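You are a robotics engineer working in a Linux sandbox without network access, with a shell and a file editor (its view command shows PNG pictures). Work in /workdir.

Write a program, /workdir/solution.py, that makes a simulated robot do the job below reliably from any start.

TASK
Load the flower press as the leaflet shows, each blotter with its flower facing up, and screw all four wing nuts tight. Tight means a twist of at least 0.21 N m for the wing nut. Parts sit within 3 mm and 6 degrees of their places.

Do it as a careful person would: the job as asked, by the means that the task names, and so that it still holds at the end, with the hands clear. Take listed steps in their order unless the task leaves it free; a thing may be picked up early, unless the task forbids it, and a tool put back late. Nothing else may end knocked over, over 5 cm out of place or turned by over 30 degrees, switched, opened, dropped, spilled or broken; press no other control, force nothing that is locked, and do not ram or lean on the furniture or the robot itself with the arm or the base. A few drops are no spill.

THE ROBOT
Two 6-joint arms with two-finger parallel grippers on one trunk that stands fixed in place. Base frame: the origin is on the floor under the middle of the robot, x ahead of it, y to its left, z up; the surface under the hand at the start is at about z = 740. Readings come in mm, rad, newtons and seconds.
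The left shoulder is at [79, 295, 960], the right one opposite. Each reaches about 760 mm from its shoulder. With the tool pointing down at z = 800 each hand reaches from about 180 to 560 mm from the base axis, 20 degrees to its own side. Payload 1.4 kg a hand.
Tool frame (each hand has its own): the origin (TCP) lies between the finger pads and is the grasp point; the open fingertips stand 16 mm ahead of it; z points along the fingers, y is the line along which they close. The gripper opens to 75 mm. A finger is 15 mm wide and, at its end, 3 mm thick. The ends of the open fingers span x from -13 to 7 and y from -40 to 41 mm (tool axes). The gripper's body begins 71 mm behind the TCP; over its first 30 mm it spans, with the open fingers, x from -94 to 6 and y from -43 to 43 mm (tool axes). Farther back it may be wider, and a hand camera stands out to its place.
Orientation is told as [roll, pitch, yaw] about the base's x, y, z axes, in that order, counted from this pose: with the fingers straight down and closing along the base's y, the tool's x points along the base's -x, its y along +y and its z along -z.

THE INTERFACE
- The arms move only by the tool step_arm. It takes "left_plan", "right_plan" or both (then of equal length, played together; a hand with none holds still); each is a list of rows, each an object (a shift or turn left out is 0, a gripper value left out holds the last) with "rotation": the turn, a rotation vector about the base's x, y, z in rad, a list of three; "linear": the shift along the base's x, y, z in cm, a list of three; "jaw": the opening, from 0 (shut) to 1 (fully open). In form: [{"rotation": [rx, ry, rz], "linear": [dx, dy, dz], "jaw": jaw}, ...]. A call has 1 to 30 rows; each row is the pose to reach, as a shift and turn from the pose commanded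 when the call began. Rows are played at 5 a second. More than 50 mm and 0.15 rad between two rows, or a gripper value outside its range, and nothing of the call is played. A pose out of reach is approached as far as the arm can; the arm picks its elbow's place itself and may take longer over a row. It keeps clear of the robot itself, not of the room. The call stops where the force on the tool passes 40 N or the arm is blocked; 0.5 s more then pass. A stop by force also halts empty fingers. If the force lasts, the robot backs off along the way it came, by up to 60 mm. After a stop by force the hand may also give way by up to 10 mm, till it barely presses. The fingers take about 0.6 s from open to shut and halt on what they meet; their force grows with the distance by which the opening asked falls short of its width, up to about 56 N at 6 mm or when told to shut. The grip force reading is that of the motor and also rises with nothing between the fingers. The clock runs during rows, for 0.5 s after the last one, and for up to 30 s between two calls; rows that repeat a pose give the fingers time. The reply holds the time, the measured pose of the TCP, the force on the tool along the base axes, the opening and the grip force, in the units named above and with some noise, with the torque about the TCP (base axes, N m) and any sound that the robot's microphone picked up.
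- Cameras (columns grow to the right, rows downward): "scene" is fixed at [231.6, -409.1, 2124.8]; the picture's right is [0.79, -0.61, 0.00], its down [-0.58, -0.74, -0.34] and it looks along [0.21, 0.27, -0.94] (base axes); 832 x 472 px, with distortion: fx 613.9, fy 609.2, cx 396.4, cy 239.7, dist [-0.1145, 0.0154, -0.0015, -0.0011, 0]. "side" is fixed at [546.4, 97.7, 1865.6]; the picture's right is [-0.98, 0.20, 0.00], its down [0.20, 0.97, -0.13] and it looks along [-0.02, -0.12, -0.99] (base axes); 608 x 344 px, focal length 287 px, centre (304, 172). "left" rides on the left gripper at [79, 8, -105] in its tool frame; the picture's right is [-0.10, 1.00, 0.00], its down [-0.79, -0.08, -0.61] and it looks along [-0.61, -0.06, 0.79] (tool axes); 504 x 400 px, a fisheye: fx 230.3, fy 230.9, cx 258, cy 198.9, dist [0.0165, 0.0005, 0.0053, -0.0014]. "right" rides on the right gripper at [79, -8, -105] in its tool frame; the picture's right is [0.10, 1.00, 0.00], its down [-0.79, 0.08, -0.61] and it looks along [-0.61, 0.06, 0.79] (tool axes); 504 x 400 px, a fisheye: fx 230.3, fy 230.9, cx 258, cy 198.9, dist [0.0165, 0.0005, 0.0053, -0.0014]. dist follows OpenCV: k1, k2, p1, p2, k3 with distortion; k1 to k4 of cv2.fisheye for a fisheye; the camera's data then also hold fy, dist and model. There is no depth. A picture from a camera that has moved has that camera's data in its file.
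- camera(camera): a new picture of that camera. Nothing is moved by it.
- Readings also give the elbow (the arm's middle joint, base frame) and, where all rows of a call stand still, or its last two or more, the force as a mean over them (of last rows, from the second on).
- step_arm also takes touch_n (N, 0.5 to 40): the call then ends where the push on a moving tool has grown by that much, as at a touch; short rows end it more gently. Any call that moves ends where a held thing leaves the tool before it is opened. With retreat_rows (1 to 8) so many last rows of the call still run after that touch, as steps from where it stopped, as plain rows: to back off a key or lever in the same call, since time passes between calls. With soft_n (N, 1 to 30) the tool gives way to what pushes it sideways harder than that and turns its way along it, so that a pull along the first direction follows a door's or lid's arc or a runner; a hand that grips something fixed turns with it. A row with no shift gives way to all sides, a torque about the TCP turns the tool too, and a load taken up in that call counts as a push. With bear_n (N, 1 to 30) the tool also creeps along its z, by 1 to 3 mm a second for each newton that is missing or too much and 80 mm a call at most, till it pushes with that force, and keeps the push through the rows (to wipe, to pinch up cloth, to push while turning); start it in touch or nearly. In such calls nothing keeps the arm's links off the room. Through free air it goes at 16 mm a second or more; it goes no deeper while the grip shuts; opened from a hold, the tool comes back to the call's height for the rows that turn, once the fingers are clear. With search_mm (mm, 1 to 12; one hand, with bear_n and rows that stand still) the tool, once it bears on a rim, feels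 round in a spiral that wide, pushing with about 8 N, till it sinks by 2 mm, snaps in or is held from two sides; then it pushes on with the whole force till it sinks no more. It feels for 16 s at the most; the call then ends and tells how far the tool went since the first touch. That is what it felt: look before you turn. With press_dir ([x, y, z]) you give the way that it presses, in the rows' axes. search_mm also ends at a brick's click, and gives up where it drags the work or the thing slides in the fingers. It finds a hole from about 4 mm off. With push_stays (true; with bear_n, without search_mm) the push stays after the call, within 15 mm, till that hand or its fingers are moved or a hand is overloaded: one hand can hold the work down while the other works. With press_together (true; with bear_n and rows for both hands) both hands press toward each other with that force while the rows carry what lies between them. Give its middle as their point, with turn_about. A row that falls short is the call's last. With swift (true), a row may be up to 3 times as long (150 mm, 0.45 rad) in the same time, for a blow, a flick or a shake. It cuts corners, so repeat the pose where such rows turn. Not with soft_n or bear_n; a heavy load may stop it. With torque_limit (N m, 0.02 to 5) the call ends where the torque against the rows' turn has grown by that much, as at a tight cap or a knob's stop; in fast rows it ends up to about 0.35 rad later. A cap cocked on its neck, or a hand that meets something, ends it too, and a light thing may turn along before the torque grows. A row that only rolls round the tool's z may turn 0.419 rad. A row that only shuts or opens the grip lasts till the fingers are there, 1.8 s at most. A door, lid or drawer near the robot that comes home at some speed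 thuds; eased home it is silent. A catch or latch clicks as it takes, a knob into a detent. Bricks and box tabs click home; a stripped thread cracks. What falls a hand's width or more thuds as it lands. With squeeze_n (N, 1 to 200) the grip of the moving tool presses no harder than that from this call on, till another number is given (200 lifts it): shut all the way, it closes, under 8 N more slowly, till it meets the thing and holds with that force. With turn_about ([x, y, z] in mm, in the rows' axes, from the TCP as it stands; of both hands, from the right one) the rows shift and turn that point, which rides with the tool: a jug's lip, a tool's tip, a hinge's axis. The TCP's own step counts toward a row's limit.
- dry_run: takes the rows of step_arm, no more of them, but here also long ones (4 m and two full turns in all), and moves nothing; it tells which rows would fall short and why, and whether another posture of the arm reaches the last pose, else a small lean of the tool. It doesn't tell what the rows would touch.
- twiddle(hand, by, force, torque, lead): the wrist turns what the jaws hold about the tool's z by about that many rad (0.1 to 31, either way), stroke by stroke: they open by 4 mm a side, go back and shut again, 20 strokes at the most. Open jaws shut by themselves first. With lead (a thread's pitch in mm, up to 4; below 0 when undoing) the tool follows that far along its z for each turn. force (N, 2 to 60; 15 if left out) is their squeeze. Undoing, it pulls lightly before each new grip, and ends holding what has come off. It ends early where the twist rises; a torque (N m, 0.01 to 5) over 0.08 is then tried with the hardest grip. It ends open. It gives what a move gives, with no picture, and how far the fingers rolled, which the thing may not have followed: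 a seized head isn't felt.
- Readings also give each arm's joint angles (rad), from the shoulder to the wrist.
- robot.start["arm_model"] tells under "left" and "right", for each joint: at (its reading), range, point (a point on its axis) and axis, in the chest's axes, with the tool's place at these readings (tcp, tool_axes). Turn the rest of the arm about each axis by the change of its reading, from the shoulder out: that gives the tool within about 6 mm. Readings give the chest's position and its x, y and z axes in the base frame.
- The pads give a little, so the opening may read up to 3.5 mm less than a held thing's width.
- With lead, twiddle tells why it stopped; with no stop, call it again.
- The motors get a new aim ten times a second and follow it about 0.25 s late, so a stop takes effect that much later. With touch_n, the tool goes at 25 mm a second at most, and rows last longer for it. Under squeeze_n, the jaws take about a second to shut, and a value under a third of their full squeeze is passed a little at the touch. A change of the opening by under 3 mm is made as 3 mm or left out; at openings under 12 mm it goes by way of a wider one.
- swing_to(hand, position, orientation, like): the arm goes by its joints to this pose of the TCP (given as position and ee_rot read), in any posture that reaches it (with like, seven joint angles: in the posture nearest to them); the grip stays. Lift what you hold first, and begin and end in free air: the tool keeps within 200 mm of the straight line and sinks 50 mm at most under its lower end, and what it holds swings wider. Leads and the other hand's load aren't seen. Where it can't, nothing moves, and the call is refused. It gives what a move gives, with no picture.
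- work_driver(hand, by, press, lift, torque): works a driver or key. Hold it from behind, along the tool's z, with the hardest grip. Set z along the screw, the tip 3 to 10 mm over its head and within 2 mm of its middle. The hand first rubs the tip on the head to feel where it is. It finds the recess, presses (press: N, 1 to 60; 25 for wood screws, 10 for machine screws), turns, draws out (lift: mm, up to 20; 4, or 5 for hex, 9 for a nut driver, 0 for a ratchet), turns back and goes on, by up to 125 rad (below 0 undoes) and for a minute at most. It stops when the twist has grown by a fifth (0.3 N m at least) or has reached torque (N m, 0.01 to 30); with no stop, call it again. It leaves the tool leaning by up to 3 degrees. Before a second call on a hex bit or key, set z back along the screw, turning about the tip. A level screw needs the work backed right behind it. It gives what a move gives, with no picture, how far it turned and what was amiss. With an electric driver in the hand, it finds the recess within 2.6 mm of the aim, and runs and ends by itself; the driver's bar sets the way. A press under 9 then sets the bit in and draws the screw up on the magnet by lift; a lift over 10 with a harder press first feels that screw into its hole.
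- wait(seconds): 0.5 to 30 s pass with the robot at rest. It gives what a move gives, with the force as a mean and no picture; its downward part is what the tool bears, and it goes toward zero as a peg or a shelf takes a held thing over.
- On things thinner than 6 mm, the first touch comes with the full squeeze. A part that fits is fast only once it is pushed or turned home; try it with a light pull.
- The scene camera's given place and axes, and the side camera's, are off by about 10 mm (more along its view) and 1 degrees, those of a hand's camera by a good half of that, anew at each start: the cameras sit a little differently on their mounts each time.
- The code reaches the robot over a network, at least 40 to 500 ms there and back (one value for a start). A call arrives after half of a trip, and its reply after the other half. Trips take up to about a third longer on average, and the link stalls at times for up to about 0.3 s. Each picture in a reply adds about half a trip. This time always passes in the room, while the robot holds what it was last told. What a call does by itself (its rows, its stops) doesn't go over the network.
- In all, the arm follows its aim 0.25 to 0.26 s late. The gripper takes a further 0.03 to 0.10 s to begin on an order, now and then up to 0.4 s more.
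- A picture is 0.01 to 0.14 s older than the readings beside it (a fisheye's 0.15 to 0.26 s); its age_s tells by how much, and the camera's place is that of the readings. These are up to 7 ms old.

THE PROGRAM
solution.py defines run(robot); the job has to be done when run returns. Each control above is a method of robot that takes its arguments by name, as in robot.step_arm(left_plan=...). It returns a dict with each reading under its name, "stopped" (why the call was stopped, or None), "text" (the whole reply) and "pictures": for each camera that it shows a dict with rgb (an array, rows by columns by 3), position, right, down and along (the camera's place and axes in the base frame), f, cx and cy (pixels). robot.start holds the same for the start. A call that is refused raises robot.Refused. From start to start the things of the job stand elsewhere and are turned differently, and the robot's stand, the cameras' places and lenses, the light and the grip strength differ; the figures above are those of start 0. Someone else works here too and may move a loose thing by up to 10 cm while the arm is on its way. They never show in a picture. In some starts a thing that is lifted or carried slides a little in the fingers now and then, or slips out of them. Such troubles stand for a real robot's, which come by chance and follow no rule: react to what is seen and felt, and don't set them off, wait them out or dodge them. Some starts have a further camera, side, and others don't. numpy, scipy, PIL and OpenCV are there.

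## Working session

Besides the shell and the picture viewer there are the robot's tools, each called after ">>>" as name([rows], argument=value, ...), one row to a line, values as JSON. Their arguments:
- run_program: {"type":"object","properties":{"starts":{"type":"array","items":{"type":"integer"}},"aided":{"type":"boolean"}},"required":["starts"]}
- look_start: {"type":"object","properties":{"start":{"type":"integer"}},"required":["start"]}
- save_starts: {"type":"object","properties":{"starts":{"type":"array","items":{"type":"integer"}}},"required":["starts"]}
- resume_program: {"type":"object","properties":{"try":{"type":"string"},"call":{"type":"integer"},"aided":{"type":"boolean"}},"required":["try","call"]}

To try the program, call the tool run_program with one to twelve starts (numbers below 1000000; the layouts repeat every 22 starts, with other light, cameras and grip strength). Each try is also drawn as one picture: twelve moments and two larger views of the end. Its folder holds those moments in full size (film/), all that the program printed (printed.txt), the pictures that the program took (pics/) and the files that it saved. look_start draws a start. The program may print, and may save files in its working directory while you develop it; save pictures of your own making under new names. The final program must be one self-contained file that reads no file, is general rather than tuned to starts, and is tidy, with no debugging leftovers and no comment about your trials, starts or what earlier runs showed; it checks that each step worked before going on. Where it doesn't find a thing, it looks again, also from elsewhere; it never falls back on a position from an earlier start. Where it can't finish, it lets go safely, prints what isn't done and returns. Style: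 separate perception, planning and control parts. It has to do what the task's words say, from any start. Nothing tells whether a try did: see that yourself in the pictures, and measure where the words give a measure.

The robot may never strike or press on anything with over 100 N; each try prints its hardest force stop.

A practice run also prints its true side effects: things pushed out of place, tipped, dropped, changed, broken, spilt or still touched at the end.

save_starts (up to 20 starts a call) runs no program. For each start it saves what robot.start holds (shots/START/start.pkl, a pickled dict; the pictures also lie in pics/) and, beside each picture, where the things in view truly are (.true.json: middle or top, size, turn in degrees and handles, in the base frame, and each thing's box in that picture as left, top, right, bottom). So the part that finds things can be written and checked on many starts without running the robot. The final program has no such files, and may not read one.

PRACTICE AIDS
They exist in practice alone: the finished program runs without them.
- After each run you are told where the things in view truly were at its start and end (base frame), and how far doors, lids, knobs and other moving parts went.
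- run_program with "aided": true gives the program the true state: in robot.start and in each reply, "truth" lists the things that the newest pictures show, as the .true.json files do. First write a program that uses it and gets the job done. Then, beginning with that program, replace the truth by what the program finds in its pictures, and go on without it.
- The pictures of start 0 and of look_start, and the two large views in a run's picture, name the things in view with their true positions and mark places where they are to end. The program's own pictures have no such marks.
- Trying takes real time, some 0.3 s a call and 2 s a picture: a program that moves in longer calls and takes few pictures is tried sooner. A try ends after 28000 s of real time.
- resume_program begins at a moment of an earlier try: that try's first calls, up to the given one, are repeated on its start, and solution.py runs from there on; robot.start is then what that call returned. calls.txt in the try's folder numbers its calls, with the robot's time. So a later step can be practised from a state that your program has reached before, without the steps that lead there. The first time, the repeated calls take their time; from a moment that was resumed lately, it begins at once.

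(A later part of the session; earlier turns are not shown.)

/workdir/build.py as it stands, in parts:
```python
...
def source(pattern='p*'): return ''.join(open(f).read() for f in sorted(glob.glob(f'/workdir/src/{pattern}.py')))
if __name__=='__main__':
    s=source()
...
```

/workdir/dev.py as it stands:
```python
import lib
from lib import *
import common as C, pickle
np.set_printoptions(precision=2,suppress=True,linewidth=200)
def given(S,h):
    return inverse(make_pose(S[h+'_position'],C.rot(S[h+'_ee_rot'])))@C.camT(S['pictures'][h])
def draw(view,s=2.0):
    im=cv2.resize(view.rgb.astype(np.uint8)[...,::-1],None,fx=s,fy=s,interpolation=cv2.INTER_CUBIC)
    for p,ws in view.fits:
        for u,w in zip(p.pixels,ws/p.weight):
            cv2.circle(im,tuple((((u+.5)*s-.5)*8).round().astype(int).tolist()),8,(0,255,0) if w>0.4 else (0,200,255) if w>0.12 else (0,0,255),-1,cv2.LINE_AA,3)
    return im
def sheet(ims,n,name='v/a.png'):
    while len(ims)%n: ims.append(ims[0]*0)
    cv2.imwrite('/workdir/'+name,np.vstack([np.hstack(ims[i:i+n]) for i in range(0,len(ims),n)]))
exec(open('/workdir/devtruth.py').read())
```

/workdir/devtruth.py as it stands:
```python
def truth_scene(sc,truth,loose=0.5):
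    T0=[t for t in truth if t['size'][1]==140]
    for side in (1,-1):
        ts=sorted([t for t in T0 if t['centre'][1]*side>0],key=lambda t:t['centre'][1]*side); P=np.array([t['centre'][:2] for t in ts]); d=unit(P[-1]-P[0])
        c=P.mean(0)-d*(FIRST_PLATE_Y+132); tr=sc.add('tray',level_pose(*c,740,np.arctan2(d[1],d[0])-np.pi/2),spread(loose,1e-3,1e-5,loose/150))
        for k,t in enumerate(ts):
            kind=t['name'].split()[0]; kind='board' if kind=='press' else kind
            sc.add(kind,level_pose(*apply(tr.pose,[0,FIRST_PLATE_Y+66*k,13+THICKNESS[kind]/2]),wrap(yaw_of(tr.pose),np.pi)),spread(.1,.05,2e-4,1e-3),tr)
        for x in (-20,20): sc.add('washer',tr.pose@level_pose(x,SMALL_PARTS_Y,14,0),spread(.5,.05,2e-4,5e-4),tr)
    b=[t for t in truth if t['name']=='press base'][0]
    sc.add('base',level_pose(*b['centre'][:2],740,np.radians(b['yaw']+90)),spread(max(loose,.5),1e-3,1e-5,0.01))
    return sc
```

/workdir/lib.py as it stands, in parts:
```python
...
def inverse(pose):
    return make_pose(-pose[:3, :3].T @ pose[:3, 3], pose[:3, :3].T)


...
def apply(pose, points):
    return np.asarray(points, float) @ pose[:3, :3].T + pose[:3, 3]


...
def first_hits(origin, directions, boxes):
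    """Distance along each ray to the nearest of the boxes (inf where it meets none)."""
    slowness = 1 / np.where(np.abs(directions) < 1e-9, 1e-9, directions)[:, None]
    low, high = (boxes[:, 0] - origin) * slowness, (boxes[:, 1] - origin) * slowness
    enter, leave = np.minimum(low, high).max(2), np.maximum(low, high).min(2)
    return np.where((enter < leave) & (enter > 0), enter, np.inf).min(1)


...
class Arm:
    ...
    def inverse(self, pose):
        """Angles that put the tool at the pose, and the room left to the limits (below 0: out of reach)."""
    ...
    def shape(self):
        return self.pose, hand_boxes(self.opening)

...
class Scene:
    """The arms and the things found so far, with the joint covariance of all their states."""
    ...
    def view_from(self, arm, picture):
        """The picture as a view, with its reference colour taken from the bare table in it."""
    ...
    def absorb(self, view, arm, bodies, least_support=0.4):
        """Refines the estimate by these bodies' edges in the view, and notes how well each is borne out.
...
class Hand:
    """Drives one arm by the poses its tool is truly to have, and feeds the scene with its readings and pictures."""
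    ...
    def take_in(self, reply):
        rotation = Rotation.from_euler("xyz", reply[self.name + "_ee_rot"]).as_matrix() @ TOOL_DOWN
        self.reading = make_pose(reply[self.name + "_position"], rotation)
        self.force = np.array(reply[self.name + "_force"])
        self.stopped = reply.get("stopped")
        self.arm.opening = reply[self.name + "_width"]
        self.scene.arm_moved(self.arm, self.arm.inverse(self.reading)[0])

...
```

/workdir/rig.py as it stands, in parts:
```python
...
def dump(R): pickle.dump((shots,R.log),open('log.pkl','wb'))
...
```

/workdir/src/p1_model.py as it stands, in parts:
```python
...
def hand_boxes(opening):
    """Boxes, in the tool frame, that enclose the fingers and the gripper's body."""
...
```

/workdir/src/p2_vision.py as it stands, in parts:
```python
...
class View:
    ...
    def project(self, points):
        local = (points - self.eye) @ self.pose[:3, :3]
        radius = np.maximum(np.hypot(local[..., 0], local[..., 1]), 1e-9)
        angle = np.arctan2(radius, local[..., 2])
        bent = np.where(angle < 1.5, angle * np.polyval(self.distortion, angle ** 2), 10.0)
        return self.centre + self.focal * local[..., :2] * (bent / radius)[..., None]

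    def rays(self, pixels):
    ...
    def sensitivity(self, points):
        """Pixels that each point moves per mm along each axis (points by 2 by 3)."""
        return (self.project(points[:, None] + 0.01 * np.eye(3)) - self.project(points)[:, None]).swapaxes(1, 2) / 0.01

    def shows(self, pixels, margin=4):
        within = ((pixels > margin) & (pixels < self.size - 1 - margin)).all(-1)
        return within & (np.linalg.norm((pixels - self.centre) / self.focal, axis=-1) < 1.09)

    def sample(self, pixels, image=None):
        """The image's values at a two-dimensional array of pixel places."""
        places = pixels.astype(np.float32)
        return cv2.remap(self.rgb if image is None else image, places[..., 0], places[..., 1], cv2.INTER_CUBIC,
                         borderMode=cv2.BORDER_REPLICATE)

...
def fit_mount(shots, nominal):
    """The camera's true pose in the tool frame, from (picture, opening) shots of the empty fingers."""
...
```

>>> run_program(starts=[13,14,15,16,17,18,19,21], aided=true)

```text
start 13: the program ran to its end; ended at 58 s after 50 calls; force stops 0; side effects: none; picture: runs/017_start13/film.png
truly, at the start (base frame, mm): press base middle [556.0, 80.0, 774.0], turned -90.0 degrees; felt pad middle [538.0, 543.0, 756.0], turned -90.0 degrees; pink flower blotter middle [538.0, -232.0, 755.0], turned -90.0 degrees; felt pad middle [538.0, 477.0, 756.0], turned -90.0 degrees; yellow flower blotter middle [538.0, -166.0, 755.0], turned -90.0 degrees; press board middle [538.0, 279.0, 759.0], turned -90.0 degrees; felt pad middle [538.0, 411.0, 756.0], turned -90.0 degrees; blue flower blotter middle [538.0, -363.0, 755.0], turned -90.0 degrees; felt pad middle [538.0, 345.0, 756.0], turned -90.0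 degrees; purple flower blotter middle [538.0, -298.0, 755.0], turned -90.0 degrees; press board middle [541.0, -54.0, 759.0], turned -83.0 degrees; brass washer middle [518.0, 224.0, 754.0], turned -90.0 degrees; brass washer middle [558.0, 224.0, 754.0], turned -90.0 degrees; wing nut middle [478.0, 224.0, 753.0], turned -90.0 degrees; wing nut middle [598.0, 224.0, 753.0], turned -90.0 degrees; wing nut middle [435.0, -23.0, 746.0], turned 68.0 degrees
truly, at the end (base frame, mm): press base middle [556.0, 80.0, 774.0], turned -90.0 degrees; felt pad middle [538.0, 543.0, 756.0], turned -90.0 degrees; pink flower blotter middle [538.0, -232.0, 755.0], turned -90.0 degrees; felt pad middle [538.0, 477.0, 756.0], turned -90.0 degrees; yellow flower blotter middle [538.0, -166.0, 755.0], turned -90.0 degrees; press board middle [538.0, 279.0, 759.0], turned -90.0 degrees; felt pad middle [538.0, 411.0, 756.0], turned -90.0 degrees; blue flower blotter middle [538.0, -363.0, 755.0], turned -90.0 degrees; felt pad middle [538.0, 345.0, 756.0], turned -90.0 degrees; purple flower blotter middle [538.0, -298.0, 755.0], turned -90.0 degrees; press board middle [541.0, -54.0, 759.0], turned -83.0 degrees; brass washer middle [518.0, 224.0, 754.0], turned -90.0 degrees; brass washer middle [558.0, 224.0, 754.0], turned -90.0 degrees; wing nut middle [478.0, 224.0, 753.0], turned -90.0 degrees; wing nut middle [598.0, 224.0, 753.0], turned -90.0 degrees; wing nut middle [435.0, -23.0, 746.0], turned 68.0 degrees

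start 14: the program ran to its end; ended at 58 s after 50 calls; force stops 0; side effects: none; picture: runs/017_start14/film.png
truly, at the start (base frame, mm): press base middle [517.0, -59.0, 774.0], turned -98.0 degrees; felt pad middle [538.0, 393.0, 756.0], turned -90.0 degrees; pink flower blotter middle [519.0, -381.0, 755.0], turned -88.0 degrees; felt pad middle [538.0, 327.0, 756.0], turned -90.0 degrees; yellow flower blotter middle [517.0, -315.0, 755.0], turned -88.0 degrees; press board middle [538.0, 129.0, 759.0], turned -90.0 degrees; felt pad middle [538.0, 261.0, 756.0], turned -90.0 degrees; blue flower blotter middle [522.0, -513.0, 755.0], turned -88.0 degrees; felt pad middle [538.0, 195.0, 756.0], turned -90.0 degrees; purple flower blotter middle [520.0, -447.0, 755.0], turned -88.0 degrees; press board middle [468.0, -259.0, 758.0], turned -96.0 degrees; brass washer middle [518.0, 74.0, 754.0], turned -90.0 degrees; brass washer middle [558.0, 74.0, 754.0], turned -90.0 degrees; brass washer middle [493.0, -194.0, 754.0], turned -88.0 degrees; wing nut middle [478.0, 74.0, 753.0], turned -90.0 degrees; wing nut middle [598.0, 74.0, 753.0], turned -90.0 degrees
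truly, at the end (base frame, mm): press base middle [517.0, -59.0, 774.0], turned -98.0 degrees; felt pad middle [538.0, 393.0, 756.0], turned -90.0 degrees; pink flower blotter middle [519.0, -381.0, 755.0], turned -88.0 degrees; felt pad middle [538.0, 327.0, 756.0], turned -90.0 degrees; yellow flower blotter middle [517.0, -315.0, 755.0], turned -88.0 degrees; press board middle [538.0, 129.0, 759.0], turned -90.0 degrees; felt pad middle [538.0, 261.0, 756.0], turned -90.0 degrees; blue flower blotter middle [522.0, -513.0, 755.0], turned -88.0 degrees; felt pad middle [538.0, 195.0, 756.0], turned -90.0 degrees; purple flower blotter middle [520.0, -447.0, 755.0], turned -88.0 degrees; press board middle [468.0, -259.0, 758.0], turned -96.0 degrees; brass washer middle [518.0, 74.0, 754.0], turned -90.0 degrees; brass washer middle [558.0, 74.0, 754.0], turned -90.0 degrees; wing nut middle [478.0, 74.0, 753.0], turned -90.0 degrees; wing nut middle [598.0, 74.0, 753.0], turned -90.0 degrees; wing nut middle [453.0, -196.0, 753.0], turned -88.0 degrees

start 15: the program ran to its end; ended at 65 s after 50 calls; force stops 0; side effects: none; picture: runs/017_start15/film.png
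truly, at the start (base frame, mm): press base middle [510.0, -10.0, 774.0], turned -89.0 degrees; felt pad middle [488.0, 443.0, 756.0], turned -90.0 degrees; pink flower blotter middle [487.0, -327.0, 755.0], turned -87.0 degrees; felt pad middle [488.0, 377.0, 756.0], turned -90.0 degrees; yellow flower blotter middle [484.0, -261.0, 755.0], turned -87.0 degrees; press board middle [488.0, 179.0, 759.0], turned -90.0 degrees; felt pad middle [488.0, 311.0, 756.0], turned -90.0 degrees; blue flower blotter middle [493.0, -459.0, 755.0], turned -87.0 degrees; felt pad middle [488.0, 245.0, 756.0], turned -90.0 degrees; purple flower blotter middle [490.0, -393.0, 755.0], turned -87.0 degrees; press board middle [480.0, -195.0, 759.0], turned -87.0 degrees; brass washer middle [468.0, 124.0, 754.0], turned -90.0 degrees; brass washer middle [508.0, 124.0, 754.0], turned -90.0 degrees; brass washer middle [458.0, -141.0, 754.0], turned -87.0 degrees; brass washer middle [498.0, -139.0, 754.0], turned -87.0 degrees; wing nut middle [552.0, 107.0, 751.0], turned -9.0 degrees
truly, at the end (base frame, mm): press base middle [510.0, -10.0, 774.0], turned -89.0 degrees; felt pad middle [488.0, 443.0, 756.0], turned -90.0 degrees; pink flower blotter middle [487.0, -327.0, 755.0], turned -87.0 degrees; felt pad middle [488.0, 377.0, 756.0], turned -90.0 degrees; yellow flower blotter middle [484.0, -261.0, 755.0], turned -87.0 degrees; press board middle [488.0, 179.0, 759.0], turned -90.0 degrees; felt pad middle [488.0, 311.0, 756.0], turned -90.0 degrees; blue flower blotter middle [493.0, -459.0, 755.0], turned -87.0 degrees; felt pad middle [488.0, 245.0, 756.0], turned -90.0 degrees; purple flower blotter middle [490.0, -393.0, 755.0], turned -87.0 degrees; press board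 middle [480.0, -195.0, 759.0], turned -87.0 degrees; brass washer middle [468.0, 124.0, 754.0], turned -90.0 degrees; brass washer middle [508.0, 124.0, 754.0], turned -90.0 degrees; brass washer middle [458.0, -141.0, 754.0], turned -87.0 degrees; brass washer middle [498.0, -139.0, 754.0], turned -87.0 degrees; wing nut middle [552.0, 107.0, 751.0], turned -9.0 degrees

start 16: the program ran to its end; ended at 65 s after 50 calls; force stops 0; side effects: none; picture: runs/017_start16/film.png
truly, at the start (base frame, mm): press base middle [532.0, -8.0, 774.0], turned -90.0 degrees; felt pad middle [538.0, 443.0, 756.0], turned -90.0 degrees; pink flower blotter middle [522.0, -323.0, 755.0], turned -88.0 degrees; felt pad middle [538.0, 377.0, 756.0], turned -90.0 degrees; yellow flower blotter middle [519.0, -257.0, 755.0], turned -88.0 degrees; press board middle [538.0, 179.0, 759.0], turned -90.0 degrees; felt pad middle [538.0, 311.0, 756.0], turned -90.0 degrees; blue flower blotter middle [526.0, -455.0, 755.0], turned -88.0 degrees; felt pad middle [538.0, 245.0, 756.0], turned -90.0 degrees; purple flower blotter middle [524.0, -389.0, 755.0], turned -88.0 degrees; press board middle [517.0, -191.0, 759.0], turned -88.0 degrees; brass washer middle [518.0, 124.0, 754.0], turned -90.0 degrees; brass washer middle [558.0, 124.0, 754.0], turned -90.0 degrees; brass washer middle [495.0, -137.0, 754.0], turned -88.0 degrees; brass washer middle [535.0, -135.0, 754.0], turned -88.0 degrees; wing nut middle [478.0, 124.0, 753.0], turned -90.0 degrees
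truly, at the end (base frame, mm): press base middle [532.0, -8.0, 774.0], turned -90.0 degrees; felt pad middle [538.0, 443.0, 756.0], turned -90.0 degrees; pink flower blotter middle [522.0, -323.0, 755.0], turned -88.0 degrees; felt pad middle [538.0, 377.0, 756.0], turned -90.0 degrees; yellow flower blotter middle [519.0, -257.0, 755.0], turned -88.0 degrees; press board middle [538.0, 179.0, 759.0], turned -90.0 degrees; felt pad middle [538.0, 311.0, 756.0], turned -90.0 degrees; blue flower blotter middle [526.0, -455.0, 755.0], turned -88.0 degrees; felt pad middle [538.0, 245.0, 756.0], turned -90.0 degrees; purple flower blotter middle [524.0, -389.0, 755.0], turned -88.0 degrees; press board middle [517.0, -191.0, 759.0], turned -88.0 degrees; brass washer middle [518.0, 124.0, 754.0], turned -90.0 degrees; brass washer middle [558.0, 124.0, 754.0], turned -90.0 degrees; brass washer middle [495.0, -137.0, 754.0], turned -88.0 degrees; brass washer middle [535.0, -135.0, 754.0], turned -88.0 degrees; wing nut middle [478.0, 124.0, 753.0], turned -90.0 degrees

start 17: the program ran to its end; ended at 66 s after 50 calls; force stops 0; side effects: none; picture: runs/017_start17/film.png
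truly, at the start (base frame, mm): press base middle [449.0, 139.0, 774.0], turned -93.0 degrees; felt pad middle [438.0, 593.0, 756.0], turned -90.0 degrees; pink flower blotter middle [408.0, -179.0, 755.0], turned -90.0 degrees; felt pad middle [438.0, 527.0, 756.0], turned -90.0 degrees; yellow flower blotter middle [408.0, -113.0, 755.0], turned -90.0 degrees; press board middle [438.0, 329.0, 759.0], turned -90.0 degrees; felt pad middle [438.0, 461.0, 756.0], turned -90.0 degrees; blue flower blotter middle [408.0, -311.0, 755.0], turned -90.0 degrees; felt pad middle [438.0, 395.0, 756.0], turned -90.0 degrees; purple flower blotter middle [408.0, -245.0, 755.0], turned -90.0 degrees; press board middle [408.0, -47.0, 759.0], turned -90.0 degrees; brass washer middle [418.0, 274.0, 754.0], turned -90.0 degrees; brass washer middle [458.0, 274.0, 754.0], turned -90.0 degrees; brass washer middle [387.0, 8.0, 754.0], turned -90.0 degrees; brass washer middle [427.0, 8.0, 754.0], turned -90.0 degrees; wing nut middle [378.0, 274.0, 753.0], turned -90.0 degrees
truly, at the end (base frame, mm): press base middle [449.0, 139.0, 774.0], turned -93.0 degrees; felt pad middle [438.0, 593.0, 756.0], turned -90.0 degrees; pink flower blotter middle [408.0, -179.0, 755.0], turned -90.0 degrees; felt pad middle [438.0, 527.0, 756.0], turned -90.0 degrees; yellow flower blotter middle [408.0, -113.0, 755.0], turned -90.0 degrees; press board middle [438.0, 329.0, 759.0], turned -90.0 degrees; felt pad middle [438.0, 461.0, 756.0], turned -90.0 degrees; blue flower blotter middle [408.0, -311.0, 755.0], turned -90.0 degrees; felt pad middle [438.0, 395.0, 756.0], turned -90.0 degrees; purple flower blotter middle [408.0, -245.0, 755.0], turned -90.0 degrees; press board middle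 [408.0, -47.0, 759.0], turned -90.0 degrees; brass washer middle [418.0, 274.0, 754.0], turned -90.0 degrees; brass washer middle [458.0, 274.0, 754.0], turned -90.0 degrees; brass washer middle [387.0, 8.0, 754.0], turned -90.0 degrees; brass washer middle [427.0, 8.0, 754.0], turned -90.0 degrees; wing nut middle [378.0, 274.0, 753.0], turned -90.0 degrees

start 18: the program ran to its end; ended at 67 s after 50 calls; force stops 0; side effects: none; picture: runs/017_start18/film.png
truly, at the start (base frame, mm): press base middle [539.0, 87.0, 774.0], turned -89.0 degrees; felt pad middle [538.0, 543.0, 756.0], turned -90.0 degrees; pink flower blotter middle [535.0, -231.0, 755.0], turned -85.0 degrees; felt pad middle [538.0, 477.0, 756.0], turned -90.0 degrees; yellow flower blotter middle [530.0, -166.0, 755.0], turned -85.0 degrees; press board middle [538.0, 279.0, 759.0], turned -90.0 degrees; felt pad middle [538.0, 411.0, 756.0], turned -90.0 degrees; blue flower blotter middle [547.0, -363.0, 755.0], turned -85.0 degrees; felt pad middle [538.0, 345.0, 756.0], turned -90.0 degrees; purple flower blotter middle [541.0, -297.0, 755.0], turned -85.0 degrees; press board middle [524.0, -100.0, 759.0], turned -85.0 degrees; brass washer middle [518.0, 224.0, 754.0], turned -90.0 degrees; brass washer middle [558.0, 224.0, 754.0], turned -90.0 degrees; brass washer middle [499.0, -47.0, 754.0], turned -85.0 degrees; brass washer middle [539.0, -43.0, 754.0], turned -85.0 degrees; wing nut middle [464.0, 208.0, 751.0], turned -100.0 degrees
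truly, at the end (base frame, mm): press base middle [539.0, 87.0, 774.0], turned -89.0 degrees; felt pad middle [538.0, 543.0, 756.0], turned -90.0 degrees; pink flower blotter middle [535.0, -231.0, 755.0], turned -85.0 degrees; felt pad middle [538.0, 477.0, 756.0], turned -90.0 degrees; yellow flower blotter middle [530.0, -166.0, 755.0], turned -85.0 degrees; press board middle [538.0, 279.0, 759.0], turned -90.0 degrees; felt pad middle [538.0, 411.0, 756.0], turned -90.0 degrees; blue flower blotter middle [547.0, -363.0, 755.0], turned -85.0 degrees; felt pad middle [538.0, 345.0, 756.0], turned -90.0 degrees; purple flower blotter middle [541.0, -297.0, 755.0], turned -85.0 degrees; press board middle [524.0, -100.0, 759.0], turned -85.0 degrees; brass washer middle [518.0, 224.0, 754.0], turned -90.0 degrees; brass washer middle [558.0, 224.0, 754.0], turned -90.0 degrees; brass washer middle [499.0, -47.0, 754.0], turned -85.0 degrees; brass washer middle [539.0, -43.0, 754.0], turned -85.0 degrees; wing nut middle [464.0, 208.0, 751.0], turned -100.0 degrees

start 19: the program ran to its end; ended at 61 s after 50 calls; force stops 0; side effects: none; picture: runs/017_start19/film.png
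truly, at the start (base frame, mm): press base middle [550.0, 140.0, 774.0], turned -90.0 degrees; felt pad middle [538.0, 593.0, 756.0], turned -90.0 degrees; pink flower blotter middle [526.0, -172.0, 755.0], turned -93.0 degrees; felt pad middle [538.0, 527.0, 756.0], turned -90.0 degrees; yellow flower blotter middle [529.0, -106.0, 755.0], turned -93.0 degrees; press board middle [538.0, 329.0, 759.0], turned -90.0 degrees; felt pad middle [538.0, 461.0, 756.0], turned -90.0 degrees; blue flower blotter middle [518.0, -304.0, 755.0], turned -93.0 degrees; felt pad middle [538.0, 395.0, 756.0], turned -90.0 degrees; purple flower blotter middle [522.0, -238.0, 755.0], turned -93.0 degrees; press board middle [533.0, -40.0, 759.0], turned -93.0 degrees; brass washer middle [518.0, 274.0, 754.0], turned -90.0 degrees; brass washer middle [558.0, 274.0, 754.0], turned -90.0 degrees; brass washer middle [516.0, 16.0, 754.0], turned -93.0 degrees; brass washer middle [556.0, 14.0, 754.0], turned -93.0 degrees; wing nut middle [478.0, 274.0, 753.0], turned -90.0 degrees
truly, at the end (base frame, mm): press base middle [550.0, 140.0, 774.0], turned -90.0 degrees; felt pad middle [538.0, 593.0, 756.0], turned -90.0 degrees; pink flower blotter middle [526.0, -172.0, 755.0], turned -93.0 degrees; felt pad middle [538.0, 527.0, 756.0], turned -90.0 degrees; yellow flower blotter middle [529.0, -106.0, 755.0], turned -93.0 degrees; press board middle [538.0, 329.0, 759.0], turned -90.0 degrees; felt pad middle [538.0, 461.0, 756.0], turned -90.0 degrees; blue flower blotter middle [518.0, -304.0, 755.0], turned -93.0 degrees; felt pad middle [538.0, 395.0, 756.0], turned -90.0 degrees; purple flower blotter middle [522.0, -238.0, 755.0], turned -93.0 degrees; press board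 middle [533.0, -40.0, 759.0], turned -93.0 degrees; brass washer middle [518.0, 274.0, 754.0], turned -90.0 degrees; brass washer middle [558.0, 274.0, 754.0], turned -90.0 degrees; brass washer middle [516.0, 16.0, 754.0], turned -93.0 degrees; brass washer middle [556.0, 14.0, 754.0], turned -93.0 degrees; wing nut middle [478.0, 274.0, 753.0], turned -90.0 degrees

start 21: the program ran to its end; ended at 67 s after 50 calls; force stops 0; side effects: none; picture: runs/017_start21/film.png
truly, at the start (base frame, mm): press base middle [544.0, 142.0, 774.0], turned -98.0 degrees; felt pad middle [538.0, 593.0, 756.0], turned -90.0 degrees; pink flower blotter middle [538.0, -181.0, 755.0], turned -90.0 degrees; felt pad middle [538.0, 527.0, 756.0], turned -90.0 degrees; yellow flower blotter middle [538.0, -115.0, 755.0], turned -90.0 degrees; press board middle [538.0, 329.0, 759.0], turned -90.0 degrees; felt pad middle [538.0, 461.0, 756.0], turned -90.0 degrees; blue flower blotter middle [538.0, -313.0, 755.0], turned -90.0 degrees; felt pad middle [538.0, 395.0, 756.0], turned -90.0 degrees; purple flower blotter middle [538.0, -247.0, 755.0], turned -90.0 degrees; press board middle [538.0, -49.0, 759.0], turned -90.0 degrees; brass washer middle [518.0, 274.0, 754.0], turned -90.0 degrees; brass washer middle [558.0, 274.0, 754.0], turned -90.0 degrees; brass washer middle [518.0, 6.0, 754.0], turned -90.0 degrees; brass washer middle [558.0, 6.0, 754.0], turned -90.0 degrees; wing nut middle [478.0, 274.0, 753.0], turned -90.0 degrees
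truly, at the end (base frame, mm): press base middle [544.0, 142.0, 774.0], turned -98.0 degrees; felt pad middle [538.0, 593.0, 756.0], turned -90.0 degrees; pink flower blotter middle [538.0, -181.0, 755.0], turned -90.0 degrees; felt pad middle [538.0, 527.0, 756.0], turned -90.0 degrees; yellow flower blotter middle [538.0, -115.0, 755.0], turned -90.0 degrees; press board middle [538.0, 329.0, 759.0], turned -90.0 degrees; felt pad middle [538.0, 461.0, 756.0], turned -90.0 degrees; blue flower blotter middle [538.0, -313.0, 755.0], turned -90.0 degrees; felt pad middle [538.0, 395.0, 756.0], turned -90.0 degrees; purple flower blotter middle [538.0, -247.0, 755.0], turned -90.0 degrees; press board middle [538.0, -49.0, 759.0], turned -90.0 degrees; brass washer middle [518.0, 274.0, 754.0], turned -90.0 degrees; brass washer middle [558.0, 274.0, 754.0], turned -90.0 degrees; brass washer middle [518.0, 6.0, 754.0], turned -90.0 degrees; brass washer middle [558.0, 6.0, 754.0], turned -90.0 degrees; wing nut middle [478.0, 274.0, 753.0], turned -90.0 degrees
```

```bash
cd /workdir
rm -rf runs/01[67]_start*/pics
cat > sv.py <<'EOF'
import pickle,glob
from dev import *
def load(s): return pickle.load(open(glob.glob(f'/workdir/runs/01[67]_start{s}/survey.pkl')[0],'rb'))
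ALL=[0,1,2,3,4,5,7,9,10,11,12,13,14,15,16,17,18,19,21]
EOF
python3 -c "
from sv import *
S,D=load(13)
sheet([d['picture']['rgb'][...,::-1] for d in D if d['tag']=='survey'][:14:1][7:]+[D[-1-10]['picture']['rgb'][...,::-1],D[-1-12]['picture']['rgb'][...,::-1]],3)
"
```

```text
(no output)
```

View /workdir/v/a.png

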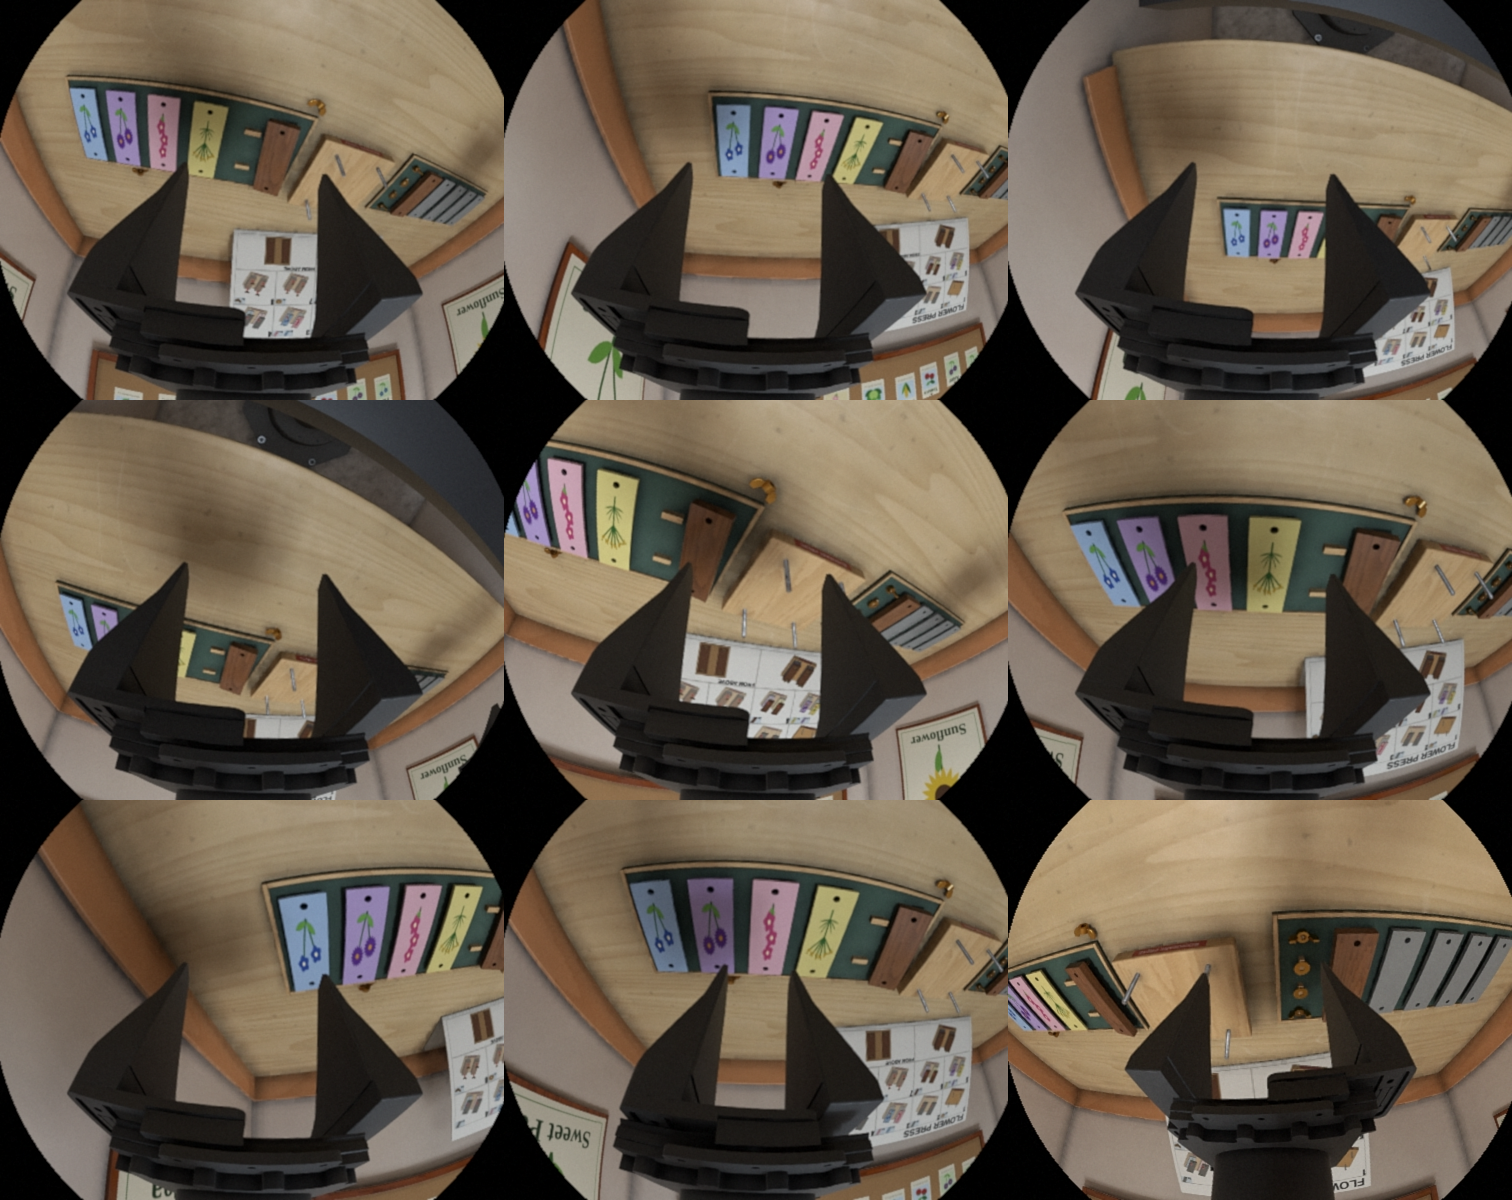

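```bash
cd /workdir && cat > d1.py <<'EOF'
from sv import *
import time
# truth-initialised fit on the survey, to have camera poses + colour statistics
def replay(s):
    S,D=load(s); sc=Scene(S)
    class Rb: start=S
    H={n:Hand(Rb,sc,n) for n in('left','right')}
    for n,h in H.items():
        h.arm.mount,sup=fit_mount([(d['picture'],d['reply'][n+'_width']) for d in D if d['hand']==n and d['tag']=='cal'],h.arm.mount)
        h.sup=sup
    return S,D,sc,H
if __name__=='__main__':
    out={}
    for s in ALL:
        S,D,sc,H=replay(s); truth=[dict(t) for t in S['truth']]
        plates=[t for t in truth if t['size'][1]==140]
        # undo displaced boards
        for side in (1,-1):
            ts=sorted([t for t in plates if t['centre'][1]*side>0 and 'board' not in t['name']],key=lambda t:t['centre'][1]*side)
            b=[t for t in plates if t['centre'][1]*side>0 and 'board' in t['name']][0]
            b['centre']=list(np.array(ts[0]['centre'])-(np.array(ts[-1]['centre'])-ts[0]['centre'])/3)
        truth_scene(sc,truth,1); res=[]; views=[]; t0=time.time()
        for d in D:
            if d['tag']!='survey': continue
            h=H[d['hand']]; h.take_in(d['reply']); v=sc.view_from(h.arm,d['picture']); ok=sc.absorb(v,h.arm,sc.bodies)
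            p,w=v.fits[-1] if v.fits else (None,None)
            res.append('%s%.2f'%('' if ok else '!',w.sum()/p.weight.sum()) if p else '-')
        for d in D:
            if d['tag']!='survey': continue
            h=H[d['hand']]; h.take_in(d['reply']); v=sc.view_from(h.arm,d['picture']); sc.absorb(v,h.arm,sc.bodies); v.fits=[]; v.rgb=v.rgb.astype(np.uint8); views.append((v,h.arm.pose))
        out[s]=(views,[(b.kind,b.pose) for b in sc.bodies],[t for d in D for t in d['truth']])
        print(s,'mount %.2f %.2f'%(H['left'].sup,H['right'].sup),' '.join(res),'%.2fs'%((time.time()-t0)/28),flush=True)
    pickle.dump(out,open('fitted.pkl','wb'))
EOF
OMP_NUM_THREADS=1 python3 d1.py
```

```text
0 mount 0.66 0.68 0.84 0.85 0.82 0.81 0.78 0.83 0.82 0.86 0.85 0.79 0.77 0.79 0.82 0.80 0.16s
1 mount 0.49 0.63 0.86 0.85 0.80 0.83 0.79 0.84 0.84 0.82 0.88 0.85 0.82 0.78 0.82 0.85 0.16s
2 mount 0.59 0.67 0.88 0.83 0.81 0.84 0.82 0.86 0.82 0.77 0.80 0.78 0.80 0.73 0.79 0.80 0.15s
3 mount 0.53 0.65 0.72 0.75 0.78 0.83 0.62 0.75 0.74 0.87 0.86 0.86 0.84 0.73 0.84 0.80 0.16s
4 mount 0.59 0.69 0.85 0.85 0.85 0.87 0.79 0.83 0.83 0.84 0.87 0.85 0.85 0.78 0.83 0.81 0.17s
5 mount 0.65 0.67 0.84 0.82 0.78 0.80 0.78 0.84 0.85 0.87 0.84 0.74 0.74 0.81 0.84 0.81 0.14s
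7 mount 0.69 0.68 0.85 0.86 0.78 0.82 0.79 0.82 0.82 0.83 0.89 0.79 0.86 0.78 0.82 0.87 0.14s
9 mount 0.62 0.69 0.87 0.85 0.80 0.84 0.83 0.84 0.76 0.80 0.86 - 0.75 0.77 0.79 0.85 0.14s
10 mount 0.73 0.65 0.80 0.86 0.84 0.84 0.79 0.82 0.86 0.89 0.87 0.78 0.81 0.83 0.85 0.85 0.15s
11 mount 0.66 0.49 0.80 0.83 0.77 0.77 0.78 0.80 0.82 0.88 0.84 0.87 0.86 0.82 0.84 0.88 0.17s
12 mount 0.57 0.56 0.82 0.87 0.81 0.79 0.80 0.80 0.83 0.88 0.86 0.85 0.83 0.83 0.86 0.85 0.15s
13 mount 0.61 0.64 0.75 0.84 0.77 0.80 0.63 0.73 0.86 0.66 0.70 0.79 0.58 0.58 0.64 0.76 0.15s
14 mount 0.68 0.62 0.87 0.83 0.84 0.82 0.74 0.82 0.84 0.65 0.72 0.54 0.73 0.63 0.71 0.70 0.16s
15 mount 0.51 0.68 0.85 0.84 0.88 0.87 0.80 0.81 0.82 0.82 0.83 0.83 0.83 0.78 0.83 0.76 0.17s
16 mount 0.60 0.62 0.87 0.86 0.80 0.83 0.77 0.81 0.84 0.79 0.77 0.64 0.72 0.74 0.76 0.73 0.16s
17 mount 0.68 0.46 0.83 0.86 0.84 0.82 0.81 0.81 0.83 0.87 0.84 0.86 0.86 0.80 0.83 0.91 0.17s
18 mount 0.66 0.66 0.81 0.84 0.84 0.85 0.76 0.81 0.87 0.83 0.76 0.73 0.74 0.78 0.81 0.81 0.13s
19 mount 0.65 0.61 0.73 0.80 0.79 0.67 0.70 0.73 0.77 0.88 0.89 0.85 0.86 0.84 0.87 0.83 0.13s
21 mount 0.65 0.68 0.75 0.83 0.80 0.82 0.79 0.80 0.83 0.87 0.86 0.81 0.81 0.84 0.86 0.80 0.13s
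```

```bash
cd /workdir && cat > d2.py <<'EOF'
from sv import *
F=pickle.load(open('fitted.pkl','rb'))
def crop(v,p,r=28,n=84):
    c=v.project(np.array([p],float))[0]; s=np.linalg.norm(v.sensitivity(np.array([p],float))[0],axis=1).max()
    g=np.linspace(-r,r,n)*s; px=np.stack(np.meshgrid(c[0]-g,c[1]-g),-1); return v.sample(px,v.rgb.astype(np.float32))
if __name__=='__main__':
    rows=[];rows2=[]
    for s in ALL[::2]:
        views,bodies,truth=F[s]; trays=[p for k,p in bodies if k=='tray']; ims=[]
        for vi,tr in ((0,0),(5,0),(7,1),(12,1)):
            v=views[vi][0]
            for x in (-60,-20,60): ims.append((crop(v,apply(trays[tr],[x,SMALL_PARTS_Y,13])),v.table_colour))
        rows.append(np.hstack([i for i,_ in ims]))
        def f(im,t):
            l=np.log(np.maximum(im,0)+8)-np.log(t+8); a=l[...,1]-l[...,2]; b=l[...,0]-l[...,1]
            return np.stack([np.clip(128+b*250,0,255),np.clip(a*400,0,255),0*a],-1)
        rows2.append(np.hstack([f(*i) for i in ims[3:9]]))
    cv2.imwrite('v/a.png',np.hstack([np.clip(np.vstack(rows),0,255),np.vstack(rows2)])[...,::-1].astype(np.uint8))
EOF
python3 d2.py
```

```text
(no output)
```

View /workdir/v/a.png

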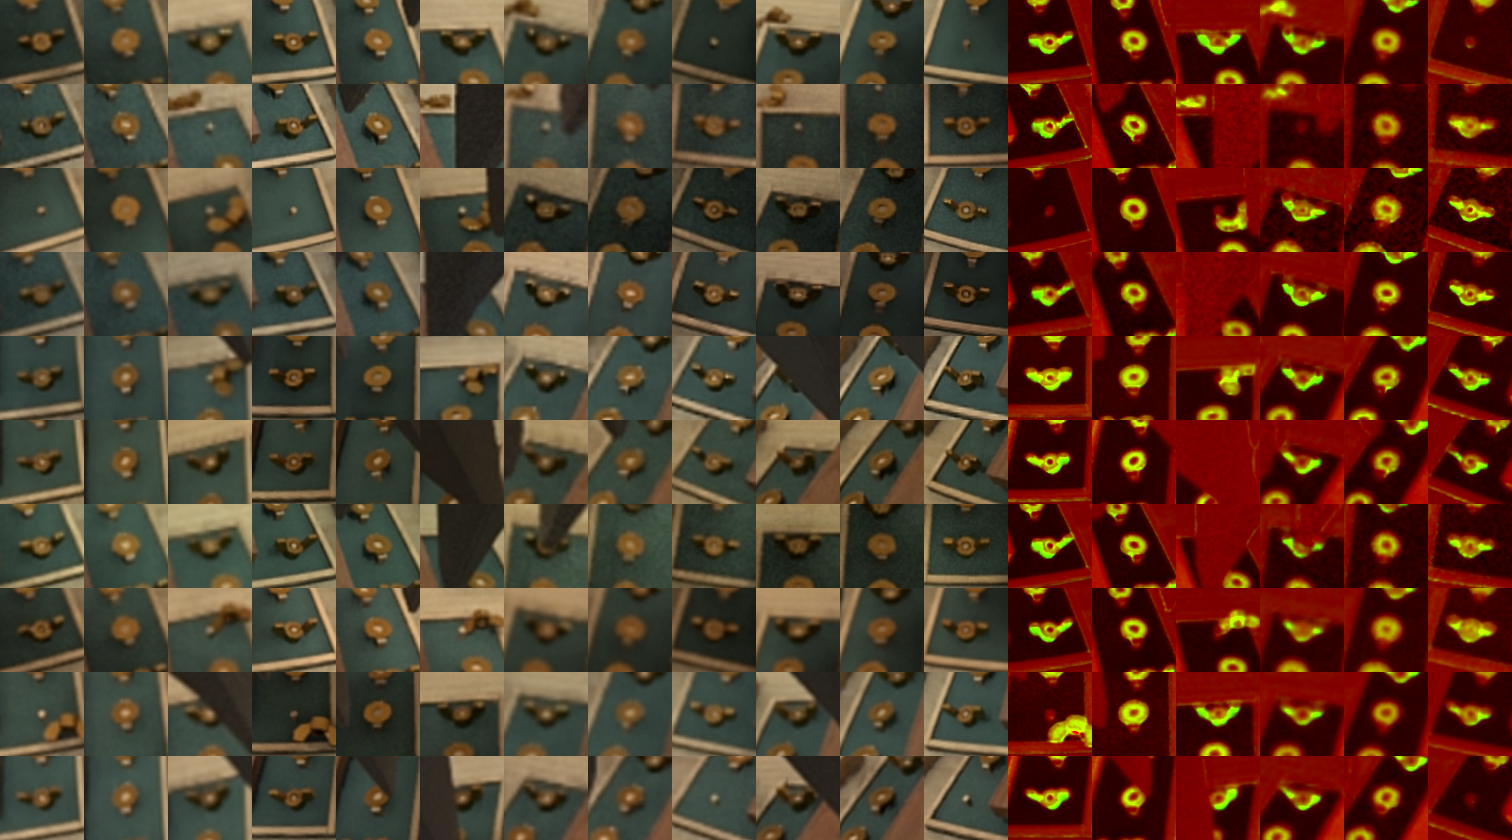

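```bash
cd /workdir && cat > d3.py <<'EOF'
from sv import *
import sys
F=pickle.load(open('fitted.pkl','rb'))
def mosaic(s,step=2.0,z=746,xr=(260,760),yr=(-640,660)):
    views,bodies,truth=F[s]
    P=np.stack(np.meshgrid(np.arange(xr[1],xr[0],-step),np.arange(yr[1],yr[0],-step),[z],indexing='ij'),-1)[:,:,0]
    best=np.zeros(P.shape[:2]); out=np.zeros(P.shape); br=np.zeros(P.shape[:2])
    for v,tp in views:
        px=v.project(P); g=np.stack(np.meshgrid(np.arange(0,504,4.),np.arange(0,400,4.)),-1)
        hit=np.isfinite(first_hits(apply(inverse(tp),v.eye),v.rays(g).reshape(-1,3)@tp[:3,:3],hand_boxes(75))).reshape(g.shape[:2])
        m=cv2.resize(cv2.dilate(hit.astype(np.float32),np.ones((5,5))),(504,400))
        d=P-v.eye; w=v.shows(px)*(v.sample(px,m)<0.2)*np.abs(d[...,2])/np.linalg.norm(d,axis=-1)**3
        im=v.sample(px,v.rgb.astype(np.float32))/v.table_colour*[190,170,135]
        k=w>best; out[k]=im[k]; best[k]=w[k]
    return np.clip(out,0,255).astype(np.uint8)[...,::-1].copy()
if __name__=='__main__':
    ims=[]
    for s in map(int,sys.argv[1].split(',')):
        m=mosaic(s,1.7); cv2.putText(m,str(s),(5,25),0,0.9,(0,0,255),2); ims.append(m)
    sheet(ims,2)
EOF
OMP_NUM_THREADS=1 python3 d3.py 0,1,2,3,5,9,10,11
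```

```text
(no output)
```

View /workdir/v/a.png

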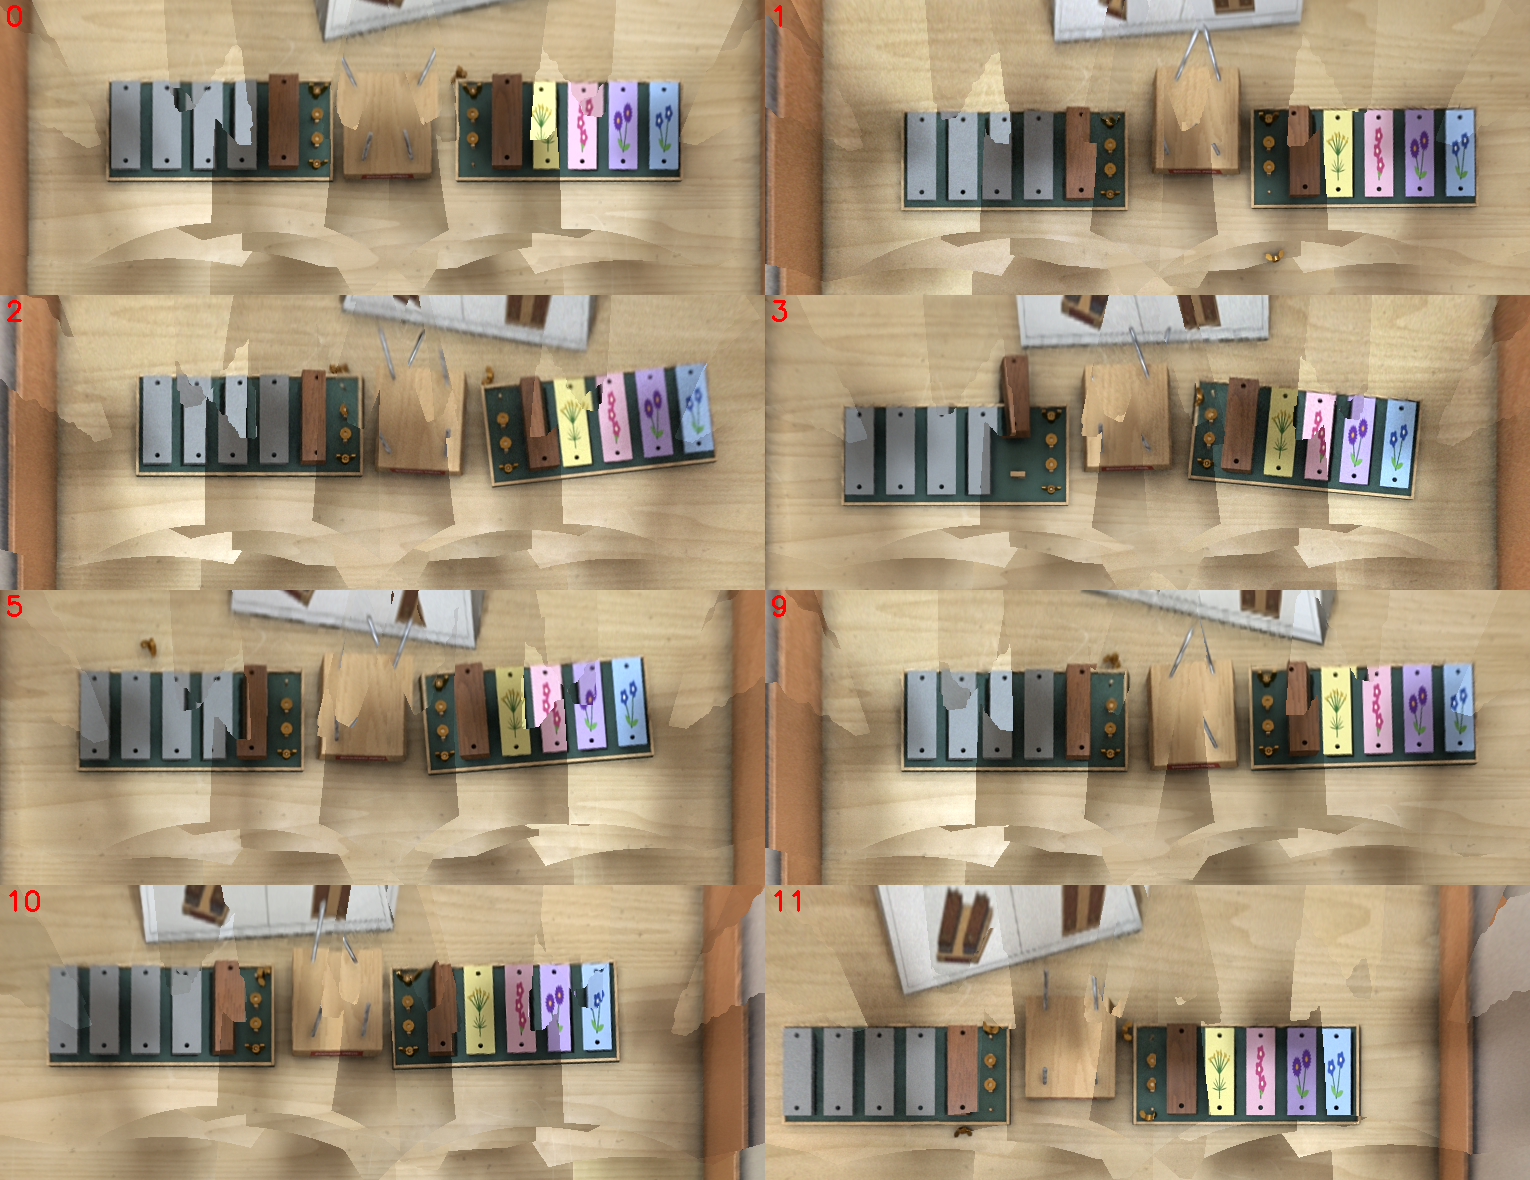

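```bash
cd /workdir && OMP_NUM_THREADS=1 python3 d3.py 4,13,14,15,16,17,18,19,21,7
```

```text
(no output)
```

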